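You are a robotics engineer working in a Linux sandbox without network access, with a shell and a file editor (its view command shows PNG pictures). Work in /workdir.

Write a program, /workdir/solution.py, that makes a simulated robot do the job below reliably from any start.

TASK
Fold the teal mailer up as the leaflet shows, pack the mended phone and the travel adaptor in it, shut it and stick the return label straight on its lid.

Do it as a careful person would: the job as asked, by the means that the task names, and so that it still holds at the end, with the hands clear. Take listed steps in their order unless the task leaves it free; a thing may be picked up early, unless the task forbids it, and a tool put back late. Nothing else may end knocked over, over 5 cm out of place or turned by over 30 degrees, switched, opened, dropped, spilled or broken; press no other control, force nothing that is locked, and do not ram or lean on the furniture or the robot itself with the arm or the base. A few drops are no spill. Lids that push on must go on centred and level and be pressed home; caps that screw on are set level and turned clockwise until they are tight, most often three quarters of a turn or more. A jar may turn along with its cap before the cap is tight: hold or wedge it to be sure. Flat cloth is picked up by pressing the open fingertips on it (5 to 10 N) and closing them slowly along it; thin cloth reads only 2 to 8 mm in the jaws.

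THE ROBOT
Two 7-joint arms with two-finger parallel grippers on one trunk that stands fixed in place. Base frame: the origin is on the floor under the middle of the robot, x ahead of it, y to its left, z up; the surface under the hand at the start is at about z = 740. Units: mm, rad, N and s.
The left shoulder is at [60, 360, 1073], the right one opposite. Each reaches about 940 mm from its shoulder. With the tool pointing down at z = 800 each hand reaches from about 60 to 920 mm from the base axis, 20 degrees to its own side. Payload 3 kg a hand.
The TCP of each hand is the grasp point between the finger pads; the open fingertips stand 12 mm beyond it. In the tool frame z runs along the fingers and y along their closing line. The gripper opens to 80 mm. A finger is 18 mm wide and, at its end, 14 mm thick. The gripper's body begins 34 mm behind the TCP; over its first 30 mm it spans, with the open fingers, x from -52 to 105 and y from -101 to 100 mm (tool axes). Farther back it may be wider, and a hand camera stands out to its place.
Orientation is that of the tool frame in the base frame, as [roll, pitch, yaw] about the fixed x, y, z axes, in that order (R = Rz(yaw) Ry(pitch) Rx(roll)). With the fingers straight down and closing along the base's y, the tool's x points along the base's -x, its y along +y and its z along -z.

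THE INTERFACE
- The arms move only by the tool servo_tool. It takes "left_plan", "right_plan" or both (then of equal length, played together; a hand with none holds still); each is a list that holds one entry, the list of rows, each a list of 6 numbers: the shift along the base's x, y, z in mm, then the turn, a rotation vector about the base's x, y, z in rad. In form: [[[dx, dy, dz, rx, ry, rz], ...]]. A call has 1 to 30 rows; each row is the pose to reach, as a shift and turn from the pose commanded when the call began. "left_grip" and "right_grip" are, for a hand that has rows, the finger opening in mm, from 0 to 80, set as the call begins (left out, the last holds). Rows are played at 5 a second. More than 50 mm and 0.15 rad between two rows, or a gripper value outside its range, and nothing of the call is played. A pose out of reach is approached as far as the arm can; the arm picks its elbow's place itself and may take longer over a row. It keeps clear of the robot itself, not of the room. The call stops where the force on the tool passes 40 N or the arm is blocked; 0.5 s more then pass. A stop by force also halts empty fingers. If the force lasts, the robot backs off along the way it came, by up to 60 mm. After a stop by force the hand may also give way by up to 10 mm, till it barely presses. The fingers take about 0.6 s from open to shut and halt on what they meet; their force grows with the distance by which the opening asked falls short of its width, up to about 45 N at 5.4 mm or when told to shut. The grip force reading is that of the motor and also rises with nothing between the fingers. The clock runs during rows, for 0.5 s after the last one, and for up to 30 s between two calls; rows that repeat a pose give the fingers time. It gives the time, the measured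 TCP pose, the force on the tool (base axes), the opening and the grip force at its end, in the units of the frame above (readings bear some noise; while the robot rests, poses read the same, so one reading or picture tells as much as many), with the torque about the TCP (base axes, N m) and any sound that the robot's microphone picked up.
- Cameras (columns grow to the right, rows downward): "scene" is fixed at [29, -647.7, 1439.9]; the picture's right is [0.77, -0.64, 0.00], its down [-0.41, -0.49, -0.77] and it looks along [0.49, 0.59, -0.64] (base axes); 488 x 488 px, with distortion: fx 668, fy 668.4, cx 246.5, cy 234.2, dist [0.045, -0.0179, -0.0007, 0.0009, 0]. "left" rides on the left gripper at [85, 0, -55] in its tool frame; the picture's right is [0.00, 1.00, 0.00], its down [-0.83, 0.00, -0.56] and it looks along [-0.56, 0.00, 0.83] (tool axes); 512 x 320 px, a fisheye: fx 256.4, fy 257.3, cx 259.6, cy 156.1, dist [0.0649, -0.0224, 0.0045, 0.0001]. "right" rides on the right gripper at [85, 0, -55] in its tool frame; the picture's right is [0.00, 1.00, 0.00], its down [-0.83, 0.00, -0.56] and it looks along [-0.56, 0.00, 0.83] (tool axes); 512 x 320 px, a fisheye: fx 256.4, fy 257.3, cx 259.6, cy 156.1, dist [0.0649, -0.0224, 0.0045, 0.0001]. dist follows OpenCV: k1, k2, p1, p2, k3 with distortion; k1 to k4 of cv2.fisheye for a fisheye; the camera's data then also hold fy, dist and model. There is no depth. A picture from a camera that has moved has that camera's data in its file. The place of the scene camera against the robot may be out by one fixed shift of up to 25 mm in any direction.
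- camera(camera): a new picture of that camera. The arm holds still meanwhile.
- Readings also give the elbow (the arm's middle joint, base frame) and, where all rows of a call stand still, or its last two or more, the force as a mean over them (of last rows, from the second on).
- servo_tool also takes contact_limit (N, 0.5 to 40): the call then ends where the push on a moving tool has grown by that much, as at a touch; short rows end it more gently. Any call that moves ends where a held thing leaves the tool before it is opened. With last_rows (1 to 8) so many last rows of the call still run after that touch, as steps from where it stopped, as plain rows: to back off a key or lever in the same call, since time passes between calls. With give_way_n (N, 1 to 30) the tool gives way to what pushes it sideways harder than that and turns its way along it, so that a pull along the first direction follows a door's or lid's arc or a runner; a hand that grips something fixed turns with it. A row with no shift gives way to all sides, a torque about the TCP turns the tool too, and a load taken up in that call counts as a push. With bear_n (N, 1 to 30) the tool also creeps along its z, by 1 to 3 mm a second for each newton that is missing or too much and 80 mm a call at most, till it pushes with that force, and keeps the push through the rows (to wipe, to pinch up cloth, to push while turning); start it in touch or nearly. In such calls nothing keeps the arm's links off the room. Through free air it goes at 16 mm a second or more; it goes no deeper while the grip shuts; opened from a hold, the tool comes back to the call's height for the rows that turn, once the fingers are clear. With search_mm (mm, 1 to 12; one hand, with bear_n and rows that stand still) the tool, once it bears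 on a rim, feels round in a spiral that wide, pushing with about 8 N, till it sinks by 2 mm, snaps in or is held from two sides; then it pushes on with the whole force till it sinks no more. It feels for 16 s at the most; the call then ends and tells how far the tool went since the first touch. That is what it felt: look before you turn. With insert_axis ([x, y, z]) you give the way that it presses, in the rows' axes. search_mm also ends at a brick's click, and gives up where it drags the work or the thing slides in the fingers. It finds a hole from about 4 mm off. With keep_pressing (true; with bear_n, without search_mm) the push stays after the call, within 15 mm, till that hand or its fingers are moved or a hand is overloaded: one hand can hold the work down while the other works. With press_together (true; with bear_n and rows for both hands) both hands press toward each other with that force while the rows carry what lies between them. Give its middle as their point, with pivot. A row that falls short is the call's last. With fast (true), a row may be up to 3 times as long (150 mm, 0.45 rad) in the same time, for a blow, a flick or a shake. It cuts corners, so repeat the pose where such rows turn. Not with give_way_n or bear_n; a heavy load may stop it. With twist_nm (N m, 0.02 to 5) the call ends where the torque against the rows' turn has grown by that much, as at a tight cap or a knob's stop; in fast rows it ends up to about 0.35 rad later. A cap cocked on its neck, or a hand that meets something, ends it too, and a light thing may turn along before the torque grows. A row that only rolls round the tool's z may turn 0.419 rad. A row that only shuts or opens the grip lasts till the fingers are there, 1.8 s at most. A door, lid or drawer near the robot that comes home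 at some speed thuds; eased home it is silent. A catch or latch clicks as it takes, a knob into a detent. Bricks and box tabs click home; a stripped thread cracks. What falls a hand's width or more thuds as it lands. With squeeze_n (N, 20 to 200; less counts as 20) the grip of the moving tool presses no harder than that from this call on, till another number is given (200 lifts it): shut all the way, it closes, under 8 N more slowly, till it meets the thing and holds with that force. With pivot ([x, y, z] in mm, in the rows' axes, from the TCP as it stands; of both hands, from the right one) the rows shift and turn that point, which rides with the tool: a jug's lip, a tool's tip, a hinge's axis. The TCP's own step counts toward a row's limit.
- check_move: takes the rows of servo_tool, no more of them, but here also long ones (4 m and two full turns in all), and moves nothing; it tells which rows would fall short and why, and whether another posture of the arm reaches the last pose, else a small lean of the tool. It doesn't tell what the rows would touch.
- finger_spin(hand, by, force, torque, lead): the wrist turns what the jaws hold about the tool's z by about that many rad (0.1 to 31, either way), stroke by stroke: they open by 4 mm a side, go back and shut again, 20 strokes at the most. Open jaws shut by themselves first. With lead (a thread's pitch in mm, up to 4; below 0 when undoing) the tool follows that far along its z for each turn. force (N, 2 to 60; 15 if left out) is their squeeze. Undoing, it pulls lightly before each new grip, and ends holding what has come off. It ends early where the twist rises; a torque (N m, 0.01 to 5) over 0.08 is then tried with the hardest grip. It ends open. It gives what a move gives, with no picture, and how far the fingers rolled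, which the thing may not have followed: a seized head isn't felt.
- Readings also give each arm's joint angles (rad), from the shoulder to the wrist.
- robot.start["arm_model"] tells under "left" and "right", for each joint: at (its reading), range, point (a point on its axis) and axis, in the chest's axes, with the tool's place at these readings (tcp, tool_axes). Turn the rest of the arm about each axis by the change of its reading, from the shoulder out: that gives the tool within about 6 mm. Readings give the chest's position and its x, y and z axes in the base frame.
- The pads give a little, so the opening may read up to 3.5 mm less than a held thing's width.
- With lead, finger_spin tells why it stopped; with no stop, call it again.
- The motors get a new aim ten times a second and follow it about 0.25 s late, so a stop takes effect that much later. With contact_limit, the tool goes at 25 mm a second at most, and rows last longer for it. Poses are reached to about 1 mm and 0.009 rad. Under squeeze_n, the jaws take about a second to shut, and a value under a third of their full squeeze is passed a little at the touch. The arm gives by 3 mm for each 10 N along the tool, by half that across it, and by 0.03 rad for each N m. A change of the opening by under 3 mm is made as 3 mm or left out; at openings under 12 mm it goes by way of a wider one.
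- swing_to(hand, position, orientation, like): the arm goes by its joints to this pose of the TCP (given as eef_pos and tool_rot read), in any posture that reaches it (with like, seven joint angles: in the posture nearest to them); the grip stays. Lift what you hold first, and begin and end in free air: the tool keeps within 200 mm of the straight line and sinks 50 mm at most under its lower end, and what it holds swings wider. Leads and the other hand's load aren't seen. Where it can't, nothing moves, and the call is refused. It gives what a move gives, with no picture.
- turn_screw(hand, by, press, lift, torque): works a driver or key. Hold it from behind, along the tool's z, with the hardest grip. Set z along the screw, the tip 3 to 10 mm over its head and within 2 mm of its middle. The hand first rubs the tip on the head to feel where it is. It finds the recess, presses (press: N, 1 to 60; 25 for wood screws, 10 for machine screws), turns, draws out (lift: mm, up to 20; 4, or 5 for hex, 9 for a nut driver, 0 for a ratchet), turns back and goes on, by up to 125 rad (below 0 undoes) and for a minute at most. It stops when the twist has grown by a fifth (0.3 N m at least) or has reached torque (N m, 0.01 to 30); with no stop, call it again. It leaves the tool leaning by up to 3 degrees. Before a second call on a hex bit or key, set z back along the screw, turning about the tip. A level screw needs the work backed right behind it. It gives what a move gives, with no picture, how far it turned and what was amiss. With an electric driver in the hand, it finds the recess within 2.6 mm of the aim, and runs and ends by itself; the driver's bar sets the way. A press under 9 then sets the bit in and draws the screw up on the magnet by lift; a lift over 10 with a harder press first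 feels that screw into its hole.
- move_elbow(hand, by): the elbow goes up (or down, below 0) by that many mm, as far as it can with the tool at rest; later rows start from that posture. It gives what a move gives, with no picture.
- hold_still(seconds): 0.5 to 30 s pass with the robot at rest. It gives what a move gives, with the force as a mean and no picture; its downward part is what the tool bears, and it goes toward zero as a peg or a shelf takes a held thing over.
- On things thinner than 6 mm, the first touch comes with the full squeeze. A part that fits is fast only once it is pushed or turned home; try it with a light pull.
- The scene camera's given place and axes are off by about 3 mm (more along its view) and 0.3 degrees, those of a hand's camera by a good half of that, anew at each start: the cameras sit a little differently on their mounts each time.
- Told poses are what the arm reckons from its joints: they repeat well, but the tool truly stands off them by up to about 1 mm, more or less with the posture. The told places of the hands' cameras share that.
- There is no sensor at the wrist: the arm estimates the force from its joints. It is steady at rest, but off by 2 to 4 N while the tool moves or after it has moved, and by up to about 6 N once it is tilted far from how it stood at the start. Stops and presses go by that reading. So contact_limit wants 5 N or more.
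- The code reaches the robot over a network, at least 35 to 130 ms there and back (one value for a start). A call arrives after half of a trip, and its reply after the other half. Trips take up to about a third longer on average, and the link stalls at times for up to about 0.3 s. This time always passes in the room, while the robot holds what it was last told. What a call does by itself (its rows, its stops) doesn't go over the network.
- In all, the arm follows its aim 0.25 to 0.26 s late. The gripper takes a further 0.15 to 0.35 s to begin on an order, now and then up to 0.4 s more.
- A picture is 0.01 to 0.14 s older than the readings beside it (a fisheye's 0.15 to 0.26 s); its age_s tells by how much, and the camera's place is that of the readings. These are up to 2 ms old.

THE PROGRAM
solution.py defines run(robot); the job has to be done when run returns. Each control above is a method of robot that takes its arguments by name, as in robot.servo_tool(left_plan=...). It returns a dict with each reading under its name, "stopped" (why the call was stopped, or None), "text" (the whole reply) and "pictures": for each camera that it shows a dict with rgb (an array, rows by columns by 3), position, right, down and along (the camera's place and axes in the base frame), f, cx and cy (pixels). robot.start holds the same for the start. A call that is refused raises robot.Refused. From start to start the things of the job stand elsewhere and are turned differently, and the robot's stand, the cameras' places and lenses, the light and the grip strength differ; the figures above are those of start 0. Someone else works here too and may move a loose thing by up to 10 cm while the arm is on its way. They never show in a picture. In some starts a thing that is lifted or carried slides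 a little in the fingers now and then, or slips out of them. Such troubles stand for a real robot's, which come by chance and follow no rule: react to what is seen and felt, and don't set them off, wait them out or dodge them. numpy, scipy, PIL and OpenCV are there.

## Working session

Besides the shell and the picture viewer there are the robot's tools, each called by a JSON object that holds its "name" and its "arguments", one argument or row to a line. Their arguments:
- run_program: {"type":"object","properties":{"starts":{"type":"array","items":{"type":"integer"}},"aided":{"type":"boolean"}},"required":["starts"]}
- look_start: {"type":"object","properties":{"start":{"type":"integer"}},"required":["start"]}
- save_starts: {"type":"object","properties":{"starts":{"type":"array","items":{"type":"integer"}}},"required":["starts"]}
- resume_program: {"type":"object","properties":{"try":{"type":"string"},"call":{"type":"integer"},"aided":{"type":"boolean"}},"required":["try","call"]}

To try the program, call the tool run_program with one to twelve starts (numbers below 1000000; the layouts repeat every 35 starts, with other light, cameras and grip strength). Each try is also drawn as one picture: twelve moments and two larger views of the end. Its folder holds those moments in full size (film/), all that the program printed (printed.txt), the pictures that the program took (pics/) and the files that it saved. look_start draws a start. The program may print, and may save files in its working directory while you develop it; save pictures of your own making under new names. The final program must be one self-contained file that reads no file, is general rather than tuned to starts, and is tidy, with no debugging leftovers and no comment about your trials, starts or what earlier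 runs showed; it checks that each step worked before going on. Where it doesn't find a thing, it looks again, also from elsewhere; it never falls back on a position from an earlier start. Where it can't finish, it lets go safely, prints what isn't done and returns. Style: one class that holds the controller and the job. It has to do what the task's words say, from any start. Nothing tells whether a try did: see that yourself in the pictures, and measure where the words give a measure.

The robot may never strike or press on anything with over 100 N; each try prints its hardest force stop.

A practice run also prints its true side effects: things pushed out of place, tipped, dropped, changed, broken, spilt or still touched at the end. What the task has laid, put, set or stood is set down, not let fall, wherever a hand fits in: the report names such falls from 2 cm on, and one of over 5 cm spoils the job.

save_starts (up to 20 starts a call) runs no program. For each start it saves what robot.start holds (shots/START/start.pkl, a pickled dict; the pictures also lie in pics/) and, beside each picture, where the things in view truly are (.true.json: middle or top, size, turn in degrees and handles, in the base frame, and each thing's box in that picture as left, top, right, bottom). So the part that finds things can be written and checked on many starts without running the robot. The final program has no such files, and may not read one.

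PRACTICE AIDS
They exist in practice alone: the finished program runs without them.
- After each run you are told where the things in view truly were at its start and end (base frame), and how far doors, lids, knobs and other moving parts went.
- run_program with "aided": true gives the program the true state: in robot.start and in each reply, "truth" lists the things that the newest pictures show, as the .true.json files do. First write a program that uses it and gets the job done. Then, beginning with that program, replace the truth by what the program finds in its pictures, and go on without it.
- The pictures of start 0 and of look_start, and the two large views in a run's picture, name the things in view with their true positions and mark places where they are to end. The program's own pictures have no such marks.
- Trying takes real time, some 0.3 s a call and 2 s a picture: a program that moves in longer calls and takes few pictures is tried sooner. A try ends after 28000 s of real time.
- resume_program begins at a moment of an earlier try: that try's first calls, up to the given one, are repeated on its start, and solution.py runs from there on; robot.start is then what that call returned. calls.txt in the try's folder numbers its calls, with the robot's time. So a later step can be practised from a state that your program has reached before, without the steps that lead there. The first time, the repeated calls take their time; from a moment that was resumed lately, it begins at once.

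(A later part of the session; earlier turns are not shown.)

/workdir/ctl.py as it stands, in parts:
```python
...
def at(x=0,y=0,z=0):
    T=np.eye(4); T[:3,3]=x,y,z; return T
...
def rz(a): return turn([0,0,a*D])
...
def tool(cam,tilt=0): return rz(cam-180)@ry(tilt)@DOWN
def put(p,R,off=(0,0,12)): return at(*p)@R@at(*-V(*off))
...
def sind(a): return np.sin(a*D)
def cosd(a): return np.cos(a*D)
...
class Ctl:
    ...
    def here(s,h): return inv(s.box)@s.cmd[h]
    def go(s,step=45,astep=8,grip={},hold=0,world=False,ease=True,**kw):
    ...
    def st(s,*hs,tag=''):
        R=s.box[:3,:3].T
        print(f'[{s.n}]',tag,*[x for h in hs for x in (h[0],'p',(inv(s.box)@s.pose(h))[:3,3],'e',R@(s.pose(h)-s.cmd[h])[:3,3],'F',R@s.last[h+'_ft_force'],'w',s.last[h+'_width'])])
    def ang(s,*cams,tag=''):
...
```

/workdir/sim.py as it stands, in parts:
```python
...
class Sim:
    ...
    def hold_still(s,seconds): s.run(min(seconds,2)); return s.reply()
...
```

View /workdir/v/m1.png

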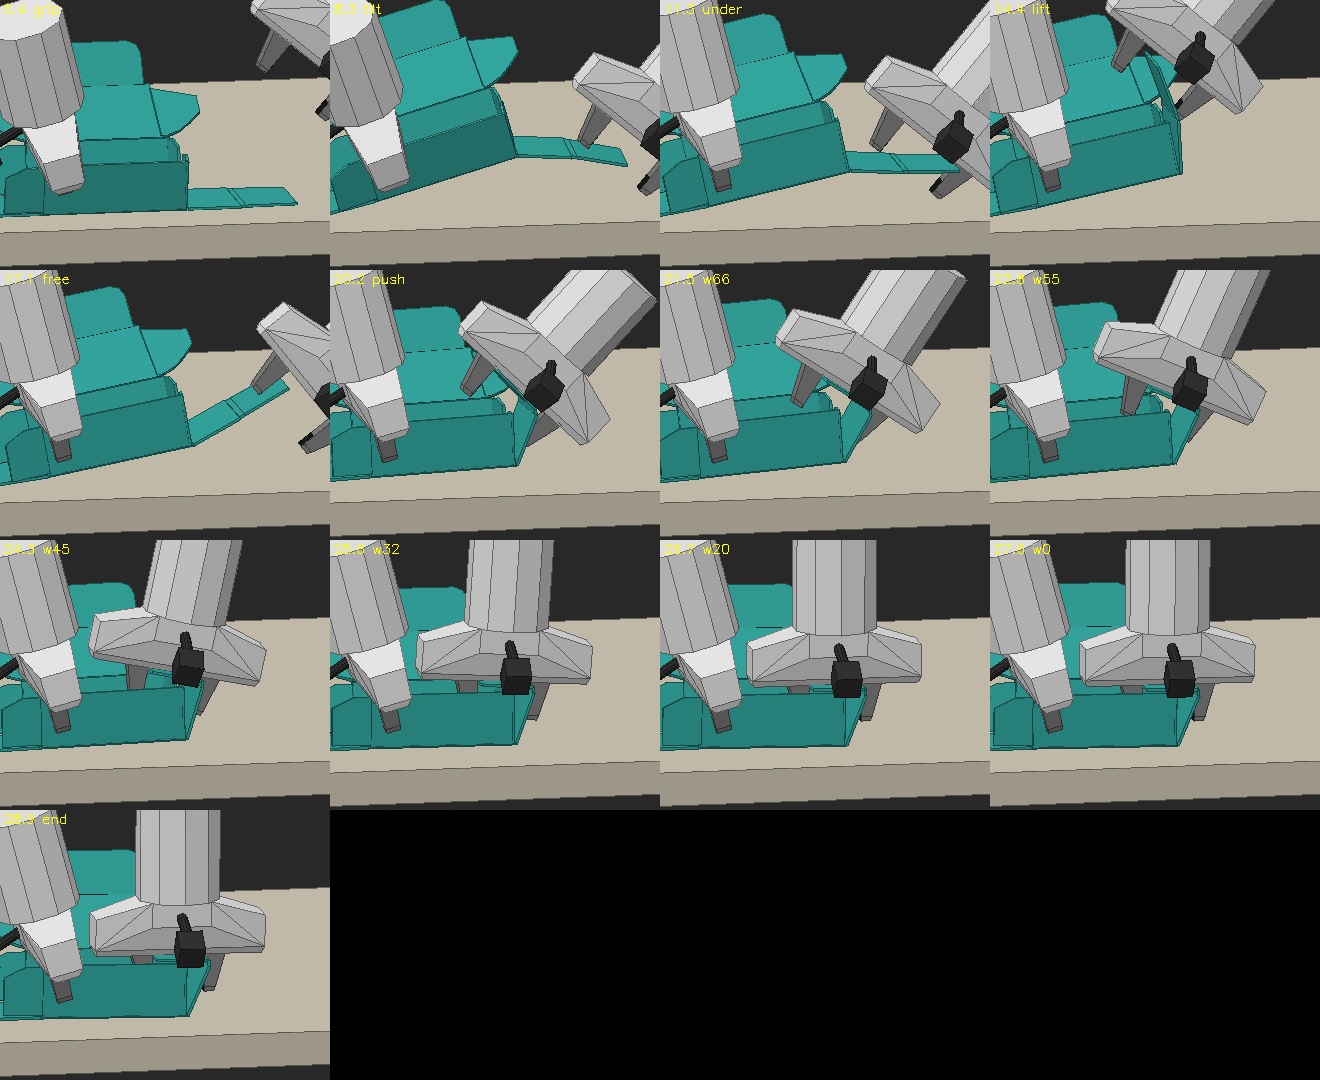

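```bash
cd /workdir && ls && cat ctl.py && cat t2.py
```

```text
ctl.py
devlib.py
e1.py
e2.py
kin.py
lib0.py
loc.py
mont.py
pics
runs
shots
sim.py
solution.py
start0
t1.py
t2.py
v
vis.py
import numpy as np, cv2, time
from scipy.spatial.transform import Rotation as Rot
np.set_printoptions(precision=1,suppress=True,linewidth=200)
D=np.pi/180
def V(*a): return np.array(a,float)
def at(x=0,y=0,z=0):
    T=np.eye(4); T[:3,3]=x,y,z; return T
def turn(v):
    T=np.eye(4); T[:3,:3]=Rot.from_rotvec(v).as_matrix(); return T
def rx(a): return turn([a*D,0,0])
def ry(a): return turn([0,a*D,0])
def rz(a): return turn([0,0,a*D])
inv=np.linalg.inv
DOWN=np.diag([-1.,1,-1,1])
def tool(cam,tilt=0): return rz(cam-180)@ry(tilt)@DOWN
def put(p,R,off=(0,0,12)): return at(*p)@R@at(*-V(*off))
def mirror(T,s): return np.diag([s,1,1,1.])@T@np.diag([1,s,1,1.])
def sind(a): return np.sin(a*D)
def cosd(a): return np.cos(a*D)
SH={'teal mailer ':'','front wall':'F','back wall':'B','left ':'l','right ':'r','front ear':'fe','back ear':'be','outer wall':'O','wall top':'T','inner wall':'I','lid wing':'W','tuck flap':'K','lid':'L'}
class Halt(Exception): pass
class Ctl:
    def __init__(s,robot):
        s.r=robot; s.last=robot.start; s.n=0; s.cmd={h:s.pose(h) for h in('left','right')}; s.box=at(0,0,740); s.th={}; s.local=type(robot).__name__=='Sim'
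        for t in robot.start.get('truth') or []: s.th[t['name']]=t
    def pose(s,h):
        T=at(*s.last[h+'_eef_pos']); T[:3,:3]=Rot.from_euler('xyz',s.last[h+'_tool_rot']).as_matrix(); return T
    def frame(s):
        m=s.th['teal mailer']; s.box=at(m['centre'][0],m['centre'][1],740)@rz(m['yaw'])
    def here(s,h): return inv(s.box)@s.cmd[h]
    def go(s,step=45,astep=8,grip={},hold=0,world=False,ease=True,**kw):
        T={h:kw.pop(h) for h in('left','right') if h in kw}
        T={h:[q if world else s.box@q for q in ([w] if isinstance(w,np.ndarray) else w)] for h,w in T.items()}
        for h in grip: T.setdefault(h,[s.cmd[h]])
        K=max(len(w) for w in T.values()); T={h:[s.cmd[h]]+w+[w[-1]]*(K-len(w)) for h,w in T.items()}
        d={h:[(b[:3,3]-a[:3,3],Rot.from_matrix(b[:3,:3]@a[:3,:3].T).as_rotvec()) for a,b in zip(w,w[1:])] for h,w in T.items()}
        cost=np.max([[max(np.linalg.norm(p)/step,np.linalg.norm(v)/D/astep,1e-6) for p,v in w] for w in d.values()],0); cum=np.r_[0,np.cumsum(cost)]
        tail=[0.12,0.3,0.6] if ease and np.linalg.norm([w[-1][0] for w in d.values()],axis=1).max()/cost[-1]>12 else []
        left=np.r_[0,np.cumsum(tail)]; left=left[left<cum[-1]]; n=int(np.ceil(cum[-1]-left[-1]-1e-6)) or 1
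        us=np.r_[np.linspace(0,cum[-1]-left[-1],n+1)[1:-1],cum[-1]-left[::-1]]; rows={h:[] for h in T}
        for u in us:
            k=min(np.searchsorted(cum,u,'right')-1,K-1); t=(u-cum[k])/cost[k]
            for h in T:
                Q=turn(d[h][k][1]*t)@T[h][k]; Q[:3,3]=T[h][k][:3,3]+d[h][k][0]*t; rows[h].append(Q)
        for h in T: rows[h]+=[rows[h][-1]]*hold
        N=len(us)+hold; i=0
        while i<N:
            m=min(N-i,20 if N-i>30 else 30); a={}
            rel=lambda h,Q:np.r_[Q[:3,3]-s.cmd[h][:3,3],Rot.from_matrix(Q[:3,:3]@s.cmd[h][:3,:3].T).as_rotvec()]
            while m>1 and max(np.linalg.norm(rel(h,Q)[3:]) for h in T for Q in rows[h][i:i+m])>2.9: m-=1
            for h in T:
                a[h+'_plan']=[[rel(h,Q).tolist() for Q in rows[h][i:i+m]]]
                if h in grip: a[h+'_grip']=grip[h]
            s.last=s.r.servo_tool(**a,**kw); s.n+=1; i+=m
            short='out of reach' in s.last['text']
            for h in T: s.cmd[h]=s.pose(h) if s.last['stopped'] or short or 'bear_n' in kw else rows[h][i-1]
            ex=[l[:300] for l in s.last['text'].split('\n') if l and not l.startswith(('left_','right_','chest','clock','left joints allow','right joints allow','stops so'))]
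            if ex: print('   #',s.n,ex)
            if short or s.last['stopped']:
                if short or 'contact_limit' not in kw: raise Halt(s.last['stopped'])
                break
        return s.last
    def st(s,*hs,tag=''):
        R=s.box[:3,:3].T
        print(f'[{s.n}]',tag,*[x for h in hs for x in (h[0],'p',(inv(s.box)@s.pose(h))[:3,3],'e',R@(s.pose(h)-s.cmd[h])[:3,3],'F',R@s.last[h+'_ft_force'],'w',s.last[h+'_width'])])
    def ang(s,*cams,tag=''):
        seen={}
        for c in cams or ['scene']:
            s.n+=1
            for t in s.r.camera(camera=c).get('truth') or []: seen[t['name']]=t
        s.th.update(seen); o=[]
        for n,t in sorted(seen.items()):
            if 'now' in t and abs(t['now'])>1.5:
                for a,b in SH.items(): n=n.replace(a,b)
                o.append(f"{n}={t['now']:.0f}")
        m=seen.get('teal mailer')
        if m: o+=['| base',str((inv(s.box)@np.r_[m['centre'],1])[:3]),f"yaw {m['yaw']:.1f} tilt {m['tilt']:.0f}"]
        if s.local: o+=['|',s.r.contacts()]; s.r.snap(tag)
        print(f'[{s.n}]',tag,' '.join(o))
from sim import *; from ctl import *
import sys
def wallgrip(a,x=-65,r=44,lean=15):
    return at(0,-51.5,1.5)@rx(90-a)@at(x,0,r)@ry(-lean)@tool(180)
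def trial(aF,aB,ear=85,hold90=True,show=None,verbose=True):
    r=Sim(pos=(520,150),ang=dict(F=aF,B=aB,rfe=ear,rbe=ear,L=-45,K=30)); b=Ctl(r); b.frame(); r.mute=('<pada~F','<padb~F')
    A=(lambda t:b.ang(tag=t)) if verbose else (lambda t:0)
    R=lambda t:ry(t)@tool(-90)
    O=lambda x,z,t,w=80:put((x,0,z),R(t),(0,-w/2,12))
    b.go(left=wallgrip(aF,r=130),right=O(250,100,40),grip={'left':30}); b.go(left=wallgrip(aF)); b.go(grip={'left':0},hold=4); A('grip')
    up=at(-222,0,0)@ry(-6)@at(222,0,0)
    b.go(left=up@wallgrip(aF-5),right=O(240,10,40),step=20); A('tilt')
    b.go(right=O(195,8,40),step=15); b.go(left=at(0,0,-2)@wallgrip(90 if hold90 else aF),step=8,astep=4); A('under')
    arc=lambda a,q=105:O(88.3+q*cosd(a),1.5+q*sind(a),40)
    b.go(right=[arc(a) for a in range(10,91,10)],step=15); A('lift')
    b.go(right=[arc(80),arc(65),arc(55,125),arc(50,160),O(230,60,52),O(230,27,52)],step=25); A('free')
    b.go(right=[O(125,27,52),O(100,33,52),O(90,38,45)],step=12); A('push')
    for w,z,t in((66,42,35),(55,42,25),(45,36,12),(32,27,4),(20,24,0),(0,24,0)):
        b.go(right=O(90,z,t,max(w,10)),grip={'right':w},step=6,astep=4,hold=1); A(f'w{w}')
    b.go(hold=3,right=b.here('right')); print(aF,aB,ear,'tab',r.tab('r'),end=' '); b.ang(tag='end')
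    if show: r.film('v/m1.png',[show],(520,80,820),scale=.85,cols=4)
if __name__=='__main__': trial(76,76,show=(170,12))
```

```bash
cd /workdir && ls runs | tr '\n' ' '; ls runs/*/ | tail -12; for d in runs/*; do echo "== $d $(wc -l < $d/calls.txt)"; head -c 230 $d/printed.txt | tr '\n' '~'; echo; done | cut -c1-260 | tail -56
```

```text
003_start0 004_start15 005_start13 006_start13 007_start13 008_start13 009_start13 010_start13 011_start22 012_start22 013_start22 014_start13 015_start22 016_start22 017_start22 018_start22 019_start22 020_start22 021_start7 022_start7 023_start7 024_start7 025_start7 026_start7 027_start7 028_start7 film
film.png
printed.txt
solution.py

runs/028_start7/:
calls.txt
film
film.png
pics
printed.txt
solution.py
== runs/003_start0 13
dict_keys(['stopped', 'text', 'clock', 'left_eef_pos', 'left_tool_rot', 'left_ft_force', 'left_ft_torque', 'left_width', 'left_grasp_force', 'left_joint angles', 'left_elbow', 'right_eef_pos', 'right_tool_rot', 'right_ft_force', '
== runs/004_start15 31
[1]  left p [-119.3   -0.2  131.9] err [ 0.7 -0.2 -0.1] F [ 0.6 -1.4  0.1] w 0.0~[1]  right p [240.   -0.3 131.7] err [-0.  -0.3 -0.3] F [ 1.9 -0.3 -0.1] w 0.0~   # 2 ['stops so far: 1, the hardest at 92 N', 'stopped in row 3 (rig
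== runs/005_start13 24
[1]  left p [-59.3  -0.6 131.5] err [ 0.7 -0.6 -0.5] F [-0.9 -0.7 -0.9] w 0.0~[1]  right p [244.9  25.5 132.1] err [-0.1  0.5  0.1] F [-0.3 -0.2 -0.8] w 0.0~[2]  left p [-59.6   0.3  21.9] err [ 0.4  0.3 -0.1] F [-0.2  1.4  0.2] w
== runs/006_start13 3
   # 3 ['stopped in row 2 (left hand): the force on the tool passed its limit at 80 N (the readings are from after the ']~Traceback (most recent call last):~  File "<frozen runpy>", line 203, in _run_module_as_main~  File "<frozen
== runs/007_start13 21
[3]  left p [-59.5  -0.1  15. ] err [ 0.5 -0.1  4. ] F [-3.2 -1.   9.8] w 0.0~[3]  right p [235.7  28.1  12.2] err [-0.3  0.1  0.2] F [1.4 0.1 1.3] w 0.0~[4] 230 right p [229.9  28.3  12.4] err [-0.1  0.3  0.4] F [ 0.9 -0.1 -0.1] 
== runs/008_start13 19
[3]  left p [ 36.  140.2  15.2] err [1.  0.2 4.7] F [-2.5 -2.8  9. ] w 0.0~[3]  right p [  34.9 -129.8   12.2] err [-0.1  0.2  0.2] F [-0.1 -0.4 -0.9] w 0.0~[4] -123 right p [  34.9 -123.3   12.1] err [-0.1 -0.3  0.1] F [ 0.9 -2.6
== runs/009_start13 18
[3]  left p [35.4 42.1 17.9] err [0.4 0.  4.6] F [-3.6 -2.1 12. ] w 0.0~[3]  right p [  34.6 -130.2   12.6] err [-0.4 -0.2  0.6] F [ 1.   0.6 -2.2] w 0.0~[4] -123 right p [  35.1 -123.5   12.3] err [ 0.1 -0.5  0.3] F [-0.3 -1.2  2
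== runs/010_start13 48
[3]  left p [37.3 51.2 17.4] err [2.3 2.8 8.3] F [ 1.1  1.8 21.4] w 0.0~[6] xface right p [  34.9 -131.3   12.3] err [-0.1 -0.3  0.3] F [ 0.5 -0.  -0.2] w 0.0~[7] xface right p [  34.8 -122.8   12.4] err [-0.2 -4.8  0.4] F [  2.6 
== runs/011_start22 26
[4]  left p [-44.   13.7 100.1] err [-9.   5.2 89. ] F [-0.8 -2.3  0.3] w 0.0~[5]  right p [  -9.6 -109.7  135.5] err [ 25.4   7.3 150. ] F [0.6 0.2 0.5] w 0.0~[6] 20 right p [  -9.4 -107.2  166.9] err [ 25.6   6.8 150.2] F [-0.3 
== runs/012_start22 
== runs/013_start22 10
{'stopped': None, 'text': "right hand would fall short: row 1, 2 (row 1: the arm would meet the robot's body; short by 41.0 mm and 0.297 rad; another posture of the arm reaches the last pose)", 'right hand would fall short': "row 
== runs/014_start13 13
   # 12 ['right hand out of reach, approached as far as the arm can: row 7 (row 7: joint 2, 7 at its end (1 is at the shoulder); short by 1.0 mm and 0.157 rad)']~
== runs/015_start22 30
[3]  left p [-66.4   1.1  17.8] err [ 0.1 -0.4  6.5] F [-4.4 -6.2 22.2] T [-0.03, 0.1, 0.18] w 0.0~swing right [0.41, 0.1, 0.48, 2.81, -2.31, 0.81, 1.31] [0.503, 0.098, 0.382, 2.805, -2.316, 0.805, 1.321] None~[0.433, 0.487, 0.431
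== runs/016_start22 42
[3] gripped right p [ 30.  -82.7  23.1] err [-0.  -1.9  2.5] F [ 0.6 -6.   8.8] T [0.02, -0.47, 0.32] w 2.9~[4]  F=32 | base (array([-0.5,  2.1,  1. ]), -76.0, 0)~[7] 90 right p [ 29.6 -47.6  41.6] err [-0.4  3.9  5.1] F [ 1.4  3.
== runs/017_start22 43
   # 5 ['left hand out of reach, approached as far as the arm can: row 7 (row 7: the arm is stretched; short by 3.0 mm and 0.0 rad)']~Traceback (most recent call last):~  File "<frozen runpy>", line 203, in _run_module_as_main~  F
== runs/018_start22 42
   # 3 ['left hand out of reach, approached as far as the arm can: row 12 (row 12: joint 7 at its end (1 is at the shoulder); short by 18.0 mm and 0.14 rad)']~Traceback (most recent call last):~  File "<frozen runpy>", line 203, i
== runs/019_start22 46
   # 7 ['right hand out of reach, approached as far as the arm can: row 14 (row 14: the arm would meet the other arm; short by 4.0 mm and 0.0 rad)']~Traceback (most recent call last):~  File "<frozen runpy>", line 203, in _run_mod
== runs/020_start22 54
[7] 120 right p [ 25.2 -39.8  45.1] err [  0.2  -2.  -10.7] F [-0.9 -1.1  3.7] T [-0.14, -0.13, 0.06] w 0.0~[8]  F=125 | base (array([0., 0., 2.]), -78.0, 0)~[10] back F=67 | base (array([0., 0., 2.]), -78.0, 0)~[11] 140 right p [
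== runs/021_start7 5
[3]  l p [-0.2 19.5 15.8] e [-0.2 -0.5  4.3] F [1.9 4.1 8.6] w 79.8~[4]  l p [-0.2 18.3 15.9] e [-0.2 -1.7  4.4] F [-0.5 -2.1  3.9] w 80.0~Traceback (most recent call last):~  File "<frozen runpy>", line 203, in _run_module_as_mai
== runs/022_start7 16
[4]  l p [-0.1 48.7 15.8] e [-0.1 -1.3  4.3] F [ 2.  -2.3  4.6] w 80.0~[6] open (0, 50) 0 from 77.0 | base [-0.6 33.7  1. ] yaw 77.0 tilt 0~[10]  l p [  0.1 -49.7  15.8] e [0.1 0.3 1.8] F [1.1 1.2 5.8] w 80.0~[12] open light (0, -
== runs/023_start7 13
[3]  l p [-0.5 -0.6 15.7] e [-0.5 -0.6  3.7] F [0.5 3.9 9.2] w 0.0~[4]  l p [-0.2 48.2 15.8] e [-0.2 -1.8  3.8] F [ 2.5 -2.7  6. ] w 0.0~[6] shut (0, 50) 0 from 77.0 | base [-0.7 29.6  2. ] yaw 77.0 tilt 0~[9]  l p [-0.3  4.4 17.6
== runs/024_start7 14
[3]  l p [-0.1 -0.5 15.7] e [-0.1 -0.5  3.7] F [0.5 2.8 8.4] w 80.0~[4]  l p [ 0.2 38.2 15.8] e [ 0.2 -1.8  3.8] F [ 1.  -1.3 10.6] w 80.0~[6] slow (0, 40) 0 from 77.0 | base [-0.7 29.6  2. ] yaw 77.0 tilt 0~[9]  l p [ 0.2 -0.8 15
== runs/025_start7 36
[3]  l p [   0.  -128.2   12.9] e [ 0.  -0.2  0.9] F [-1.4 -0.   2.1] w 80.0~[4]  l p [ -0.1 -72.8  12.9] e [-0.1  0.2  0.9] F [ 0.6 -0.2  4.3] w 80.0~[6] edge (0, 55) 0 from 77.0 | base [-0.  53.4  2. ] yaw 77.0 tilt 0~[9]  l p [
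== runs/026_start7 8
[7]  | base [ 6. 31.  2.] yaw 88.0 tilt 0~   # 8 ["left hand out of reach, approached as far as the arm can: row 6 (row 6: the arm would meet the robot's body; short by 19.0 mm and 0.052 rad)"]~Traceback (most recent call last):~ 
== runs/027_start7 7
   # 1 ['left hand out of reach, approached as far as the arm can: row 7 (row 7: joint 4 at its end (1 is at the shoulder); short by 6.0 mm and 0.0 rad)']~Traceback (most recent call last):~  File "<frozen runpy>", line 203, in _r
== runs/028_start7 23
[3]  l p [71.6 59.1 17.9] e [-0.4 -1.6  6.1] F [-1.7  0.1 18.4] w 0.0~[6] -15 r p [-42.  187.8  -2.3] e [0.1 0.1 1.3] F [ 0.1 -1.2  2. ] w 0.0~[7]  L=-15 | base [-0.  0.  2.] yaw 88.0 tilt 0~[8] -30 r p [-41.8 180.2 -21.9] e [0.3 bash: runs/012_start22/calls.txt: No such file or directory
```

```bash
cd /workdir && sed -n '/^def run/,$p' runs/010_start13/solution.py | cut -c1-220; cut -c1-150 runs/010_start13/printed.txt | head -50
```

```text
def run(robot):
    b=B(robot); b.frame(); t0=time.time()
    RL=tool(-90,50); X=35; HO=(-9,0,12)
    b.path(left=tip([X,45,120],RL,HO),right=tip([X,-150,120],tool(-90)),grip={'left':0,'right':0})
    b.path(left=tip([X,45,8],RL,HO))
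    b.path(left=tip([X,45,-5.5],RL,HO),hold=2,step=1.5); b.st('left')
    for name,R,off,g,dd in [('xface',tool(-90),(-9,0,12),0,5),('pad',Rx(3)@tool(0),None,50,3),('pad',Rx(3)@tool(0),None,50,5.5)]:
        if off is None:
            sg=-np.sign(R[1,1]); off=(0,sg*g/2,12)
        z0=0 if g==0 else 0.6
        y0=b.M.T@(np.array(b.th['teal mailer']['centre'])-b.O); y0=y0[1]
        b.path(right=tip([X,y0-122,50],R,off),grip={'right':g})
        b.path(right=tip([X,y0-122,6],R,off))
        b.path(right=tip([X,y0-122,z0],R,off),step=2); b.st('right',name)
        b.path(right=tip([X,y0-114+dd,z0],R,off),step=2,hold=2); b.st('right',name)
        r=62.5-dd
        P=lambda a,r:tip([X,y0-51.5-r*np.cos(a*D),z0+r*np.sin(a*D)],R,off)
        for a in (4,10,20,35):
            b.path(right=[P(a-3,r),P(a,r)],hold=1,step=3); b.st('right',a); b.ang('right')
        b.path(right=P(35,r+20),step=5); b.ang('right',tag='released')
        if b.th['teal mailer front wall']['now']>4: break
    robot.hold_still(seconds=10); b.ang('right','scene',tag='later')
    print(time.time()-t0)
[3]  left p [37.3 51.2 17.4] err [2.3 2.8 8.3] F [ 1.1  1.8 21.4] w 0.0
[6] xface right p [  34.9 -131.3   12.3] err [-0.1 -0.3  0.3] F [ 0.5 -0.  -0.2] w 0.0
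[7] xface right p [  34.8 -122.8   12.4] err [-0.2 -4.8  0.4] F [  2.6 -11.5   4. ] w 0.0
[8] 4 right p [  34.7 -121.1   13.7] err [-0.3 -3.2 -2.3] F [ 0.1 -7.7 -0.1] w 0.0
[9]  F=1 | base (array([-0.8,  2.1,  2. ]), -48.0, 0)
[10] 10 right p [  34.8 -117.3   22.2] err [-0.2 -0.2  0.2] F [ 1.4 -0.1 -0.7] w 0.0
[11]  F=1 | base (array([-0.1,  2.8,  1. ]), -48.0, 0)
[12] 20 right p [  34.6 -115.2   32. ] err [-0.4 -0.6  0.3] F [ 1.2 -1.7 -1.1] w 0.0
[13]  F=1 | base (array([-0.1,  2.8,  1. ]), -48.0, 0)
[14] 35 right p [  34.8 -108.2   44.9] err [-0.2 -0.6 -0.1] F [ 1.1  0.3 -1. ] w 0.0
[15]  F=1 | base (array([-0.1,  2.8,  1. ]), -48.0, 0)
[17] released F=1 | base (array([-0.1,  2.8,  1. ]), -48.0, 0)
[20] pad right p [ 34.8 -95.   14.4] err [-0.2 -0.1  0.5] F [ 1.2 -2.1  0.7] w 50.1
[21] pad right p [ 35.1 -86.7  14.1] err [ 0.1 -2.8  0.2] F [  3.5 -10.2   5.6] w 51.5
[22] 4 right p [ 34.9 -85.7  16.1] err [-0.1 -2.  -1.9] F [ 3.3 -5.6 -0.9] w 51.2
[23]  F=2 | base (array([-0.9,  3.5,  2. ]), -48.0, 0)
[24] 10 right p [ 34.8 -85.4  21.6] err [-0.2 -2.5 -2.6] F [ 2.4 -5.3 -0.1] w 51.5
[25]  B=1 F=5 | base (array([-0.9,  3.5,  2. ]), -48.0, 1)
[26] 20 right p [ 34.9 -83.5  31.4] err [-0.1 -3.2 -2.8] F [-0.1 -9.8 -1.4] w 52.4
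[27]  B=3 F=7 rO=1 | base (array([-0.2,  4.2,  5. ]), -48.0, 3)
[28] 35 right p [ 34.9 -77.6  45.6] err [-0.1 -4.5 -2.4] F [  2.1 -13.1   1.3] w 53.5
[29]  B=6 F=14 rO=1 | base (array([-0.4,  7.1,  7. ]), -48.0, 6)
[31] released  | base (array([-1. ,  6.3,  1. ]), -48.0, 0)
[34] pad right p [ 34.9 -90.8  14.4] err [-0.1  0.6  0.5] F [ 1.4 -0.1  0.5] w 50.1
[35] pad right p [ 34.7 -80.7  14. ] err [-0.3 -2.9  0.1] F [  0.4 -10.5   6. ] w 52.1
[36] 4 right p [ 34.8 -80.7  15. ] err [-0.2 -3.  -2.9] F [-0.8 -6.7 -0.5] w 51.8
[37]  F=1 | base (array([-0.4,  8.5,  1. ]), -48.0, 0)
[38] 10 right p [ 34.9 -79.6  21.6] err [-0.1 -2.6 -2.2] F [-1.2 -6.9 -1.7] w 51.8
[39]  F=7 | base (array([-0.4,  8.5,  2. ]), -48.0, 0)
[40] 20 right p [ 34.5 -77.5  30. ] err [-0.5 -3.1 -3.4] F [-0.3 -8.4 -1.2] w 52.1
[41]  B=1 F=11 | base (array([-0.5,  9.9,  3. ]), -48.0, 1)
[42] 35 right p [ 35.2 -67.5  46.1] err [ 0.2  0.1 -0.5] F [ 0.2 -0.6 -0.5] w 50.1
[43]  F=2 rO=1 | base (array([-0.7, 12.7,  1. ]), -48.0, 0)
[45] released F=2 rO=1 | base (array([-0.7, 12.7,  1. ]), -48.0, 0)
[47] later F=2 rO=1 | base (array([-0.7, 12.7,  1. ]), -48.0, 0)
89.19177389144897
```

```bash
cd /workdir && sed -n '/^def run/,$p' runs/020_start22/solution.py | cut -c1-240; cut -c1-170 runs/020_start22/printed.txt | head -24; cut -c1-100 runs/020_start22/calls.txt | tail -32 | head -14
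```

```text
def run(robot):
    b=B(robot); b.O=V(500,-28,740); b.M=Rz(-77.7); t0=time.time()
    X=25; HO=(-9,0,12); RL=tool(0,50); R=tool(-90)
    p,R0=b.loc('right')
    b.path(right=(p+V(0,-15,90),R0))
    b.path(right=tip([X,-115,110],R,HO),grip={'right':0})
    b.path(left=tip([X,165,150],RL,HO)); b.path(left=tip([X,165,8],RL,HO)); b.path(left=tip([X,165,-5.5],RL,HO),step=1.5)
    P=lambda a,r=48:tip([X,-51.5-r*np.cos(a*D)-1.5*np.sin(a*D),1.5+r*np.sin(a*D)-1.5*np.cos(a*D)],R,HO)
    b.path(right=tip([X,-100,40],R,HO))
    a0=55
    for a,back in ((120,55),(140,60),(160,65),(175,70),(180,70),(180,70)):
        b.path(right=[P(x) for x in np.arange(a0,a+1,5)],hold=2); b.st('right',a); b.ang('right')
        if a==180 and back==70 and b.n>28: robot.hold_still(seconds=20)
        b.path(right=[P(x) for x in np.arange(a,back-1,-5)],hold=2); a0=back; b.ang('right',tag='back')
    b.ang('right','scene',tag='later')
    print(time.time()-t0)
[7] 120 right p [ 25.2 -39.8  45.1] err [  0.2  -2.  -10.7] F [-0.9 -1.1  3.7] T [-0.14, -0.13, 0.06] w 0.0
[8]  F=125 | base (array([0., 0., 2.]), -78.0, 0)
[10] back F=67 | base (array([0., 0., 2.]), -78.0, 0)
[11] 140 right p [ 25.5 -27.7  38.3] err [ 0.5 -3.  -7.2] F [ 2.4 -7.2 12.5] T [-0.06, 0.09, 0.02] w 0.0
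[12]  F=141 lfe=-8 rfe=-8 | base (array([-1.1,  4.3,  1. ]), -78.0, 0)
[14] back F=76 lfe=-1 rfe=-1 | base (array([-1.1,  4.3,  2. ]), -78.0, 0)
   # 15 ['stopped in row 22 (right hand): the force on the tool passed its limit at 43 N (the readings are from after the stop); the commanded pose is now the measured on
Traceback (most recent call last):
  File "solution.py", line 139, in run
    b.path(right=[P(x) for x in np.arange(a0,a+1,5)],hold=2); b.st('right',a); b.ang('right')
    ~~~~~~^^^^^^^^^^^^^^^^^^^^^^^^^^^^^^^^^^^^^^^^^^^^^^^^^^
  File "solution.py", line 58, in path
    if 'contact_limit' not in kw: raise RuntimeError('stopped')
                                  ^^^^^^^^^^^^^^^^^^^^^^^^^^^^^
RuntimeError: stopped
23 34.8 s servo_tool
24 37.4 s servo_tool
25 37.4 s camera
26 39.6 s servo_tool
27 42.5 s servo_tool
28 42.6 s camera
29 45.2 s servo_tool
30 47.6 s servo_tool
31 47.6 s camera
32 49.6 s servo_tool
33 52.8 s servo_tool
34 52.9 s camera
35 55.6 s servo_tool
36 58.1 s servo_tool
```

```bash
cd /workdir && tail -5 runs/020_start22/calls.txt; cat > e3.py <<'EOF'
def run(robot):
    b=Ctl(robot); b.box=at(500,-28,740)@rz(-77.7)@at(-1.1,4.3,0); R=tool(-90); IN=(9,0,12)
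    b.go(right=at(0,-10,60)@b.here('right'))
    P=lambda a,r=50:put((25,-51.5-r*cosd(a)+1.5*sind(a),1.5+r*sind(a)+1.5*cosd(a)),R,IN)
    b.go(right=at(0,0,50)@P(95)); b.go(right=P(95),step=20)
    for a in (50,25,3):
        b.go(right=[P(x) for x in np.linspace(90,a,12)],step=8,hold=2); b.st('right'); b.ang('right',tag=a)
        b.go(right=[P(x) for x in np.linspace(a,92,12)],step=10,hold=2); b.ang('right',tag='released')
EOF
cat ctl.py e3.py > solution.py
```

```text
50 85.8 s servo_tool
51 85.8 s camera
52 90.2 s servo_tool
53 90.2 s camera
54 95.0 s servo_tool
```

{"name": "resume_program", "arguments": {
  "try": "020_start22",
  "call": 53,
  "aided": true
}}

```text
start 22: the program ran to its end; ended at 109 s after 15 calls; force stops 0; side effects: ret box lid is still touched; picture: runs/029_start22/film.png
truly, at the start (base frame, mm): teal mailer middle [492.0, -27.0, 741.0], turned -78.0 degrees; mended phone middle [698.0, 176.0, 748.0], turned -167.0 degrees; teal mailer inside top [496.0, -26.0, 743.0], turned -78.0 degrees; travel adaptor middle [561.0, 293.0, 751.0], turned 45.0 degrees; return label middle [519.0, -379.0, 815.0], turned -78.0 degrees; teal mailer left back ear middle [550.0, 95.0, 741.0], turned to 0.0 degrees (shut 90.0, open 0.0); teal mailer left inner wall middle [454.0, 158.0, 741.0], turned to -0.0 degrees (shut 90.0, open 0.0); teal mailer left lid wing middle [633.0, 105.0, 741.0], turned to 0.0 degrees (shut 90.0, open 0.0); teal mailer left wall top middle [461.0, 125.0, 741.0], turned to -0.0 degrees (shut 90.0, open 0.0); teal mailer left outer wall middle [468.0, 91.0, 741.0], turned to -0.0 degrees (shut 90.0, open 0.0); label feeder middle [569.0, -369.0, 777.0], turned -78.0 degrees; teal mailer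 right inner wall middle [531.0, -212.0, 741.0], turned to -0.0 degrees (shut 90.0, open 0.0); teal mailer right back ear middle [594.0, -115.0, 741.0], turned to 0.0 degrees (shut 90.0, open 0.0); teal mailer right wall top middle [524.0, -178.0, 741.0], turned to -0.0 degrees (shut 90.0, open 0.0); teal mailer right lid wing middle [674.0, -91.0, 741.0], turned to 0.0 degrees (shut 90.0, open 0.0); teal mailer right outer wall middle [517.0, -144.0, 741.0], turned to -0.0 degrees (shut 90.0, open 0.0)
truly, at the end (base frame, mm): teal mailer middle [504.0, -26.0, 742.0], turned -78.0 degrees; mended phone middle [698.0, 176.0, 748.0], turned -167.0 degrees; teal mailer inside top [508.0, -25.0, 743.0], turned -78.0 degrees; travel adaptor middle [561.0, 293.0, 751.0], turned 45.0 degrees; return label middle [519.0, -379.0, 815.0], turned -78.0 degrees; teal mailer lid middle [665.0, 8.0, 741.0], turned to 0.0 degrees (shut 90.0, open 0.0); teal mailer front wall middle [427.0, -43.0, 756.0], turned to 28.1 degrees (shut 90.0, open 0.0); teal mailer right lid wing middle [686.0, -90.0, 742.0], turned to 0.3 degrees (shut 90.0, open 0.0); teal mailer back wall middle [586.0, -9.0, 741.0], turned to -0.0 degrees (shut 90.0, open 0.0); teal mailer tuck flap middle [741.0, 24.0, 741.0], turned to 0.0 degrees (shut 90.0, open 0.0); teal mailer right front ear middle [450.0, -148.0, 756.0], turned to -0.2 degrees (shut 90.0, open 0.0); teal mailer right back ear middle [606.0, -114.0, 742.0], turned to 0.0 degrees (shut 90.0, open 0.0); teal mailer right outer wall middle [529.0, -144.0, 742.0], turned to 0.0 degrees (shut 90.0, open 0.0); teal mailer left lid wing middle [644.0, 106.0, 742.0], turned to 0.0 degrees (shut 90.0, open 0.0); teal mailer left front ear middle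 [405.0, 63.0, 756.0], turned to -0.2 degrees (shut 90.0, open 0.0); teal mailer right wall top middle [537.0, -178.0, 742.0], turned to 0.0 degrees (shut 90.0, open 0.0)
truly, parts that move: teal mailer left back ear turns from 90 (shut) to 0 (open) degrees: 0 at the start, 0 to 0 on the way, 0 at the end; teal mailer left inner wall turns from 90 (shut) to 0 (open) degrees: -0 at the start, -0 to -0 on the way, 0 at the end; teal mailer left lid wing turns from 90 (shut) to 0 (open) degrees: 0 at the start, 0 to 0 on the way, 0 at the end; teal mailer left wall top turns from 90 (shut) to 0 (open) degrees: -0 at the start, -0 to -0 on the way, 0 at the end; teal mailer left outer wall turns from 90 (shut) to 0 (open) degrees: -0 at the start, -0 to -0 on the way, 0 at the end; teal mailer right inner wall turns from 90 (shut) to 0 (open) degrees: -0 at the start, -0 to -0 on the way, -0 at the end; teal mailer right back ear turns from 90 (shut) to 0 (open) degrees: 0 at the start, 0 to 0 on the way, 0 at the end; teal mailer right wall top turns from 90 (shut) to 0 (open) degrees: -0 at the start, -0 to -0 on the way, 0 at the end
[4]  r p [ 25.1 -73.5  52.9] e [ 0.1 -0.   0.1] F [0.4 2.  1.4] w 0.0
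[5] 50 F=50 | base [-0.  0.  2.] yaw -78.0 tilt 0
[7] released F=59 | base [-0.  0.  2.] yaw -78.0 tilt 0
[8]  r p [ 24.9 -86.7  36.1] e [-0.1  0.5  0.1] F [-0.6  3.4  1.9] w 0.0
[9] 25 F=25 | base [-0.  0.  2.] yaw -78.0 tilt 0
[11] released F=51 | base [-0.  0.  2.] yaw -78.0 tilt 0
[12]  r p [ 25.4 -92.4  17.8] e [ 0.4 -0.   0.2] F [0.4 2.8 1.3] w 0.0
[13] 3 F=2 | base [-0.  0.  2.] yaw -78.0 tilt 0
[15] released F=28 | base [-0.  0.  2.] yaw -78.0 tilt 0
```

```bash
cd /workdir && cat > e3.py <<'EOF'
def run(robot):
    b=Ctl(robot); b.box=at(500,-28,740)@rz(-77.7)@at(-1.1,4.3,0); R=tool(-90); IN=(9,0,12)
    b.ang('right',tag='start'); robot.hold_still(seconds=25); b.ang('right',tag='waited')
    b.go(right=at(0,-30,0)@b.here('right')); b.go(right=at(0,0,80)@b.here('right')); b.ang('right',tag='up')
    P=lambda a,r=50:put((25,-51.5-r*cosd(a)+1.5*sind(a),1.5+r*sind(a)+1.5*cosd(a)),R,IN)
    O=lambda a,r=50:put((25,-51.5-r*cosd(a)-1.5*sind(a),1.5+r*sind(a)-1.5*cosd(a)),R,(-9,0,12))
    b.go(right=at(0,0,60)@P(95)); b.go(right=P(95),step=20); b.ang('right',tag='in')
    for a in (60,48,36,10):
        b.go(right=[P(x) for x in np.linspace(90,a,12)],step=8,hold=2); b.ang('right',tag=a)
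        b.go(right=[P(x) for x in np.linspace(a,92,12)],step=10,hold=2); b.ang('right',tag='released')
    b.go(right=at(0,0,60)@P(95)); b.go(right=at(0,-45,90)@O(20)); b.go(right=at(0,-45,0)@O(20)); b.go(right=O(20),step=15)
    for a in (60,80,100,130):
        b.go(right=[O(x) for x in np.linspace(20,a,12)],step=8,hold=2); b.ang('right',tag=a)
        b.go(right=[O(x) for x in np.linspace(a,20,12)],step=10,hold=2); b.ang('right',tag='released')
EOF
cat ctl.py e3.py > solution.py
```

```text
(no output)
```

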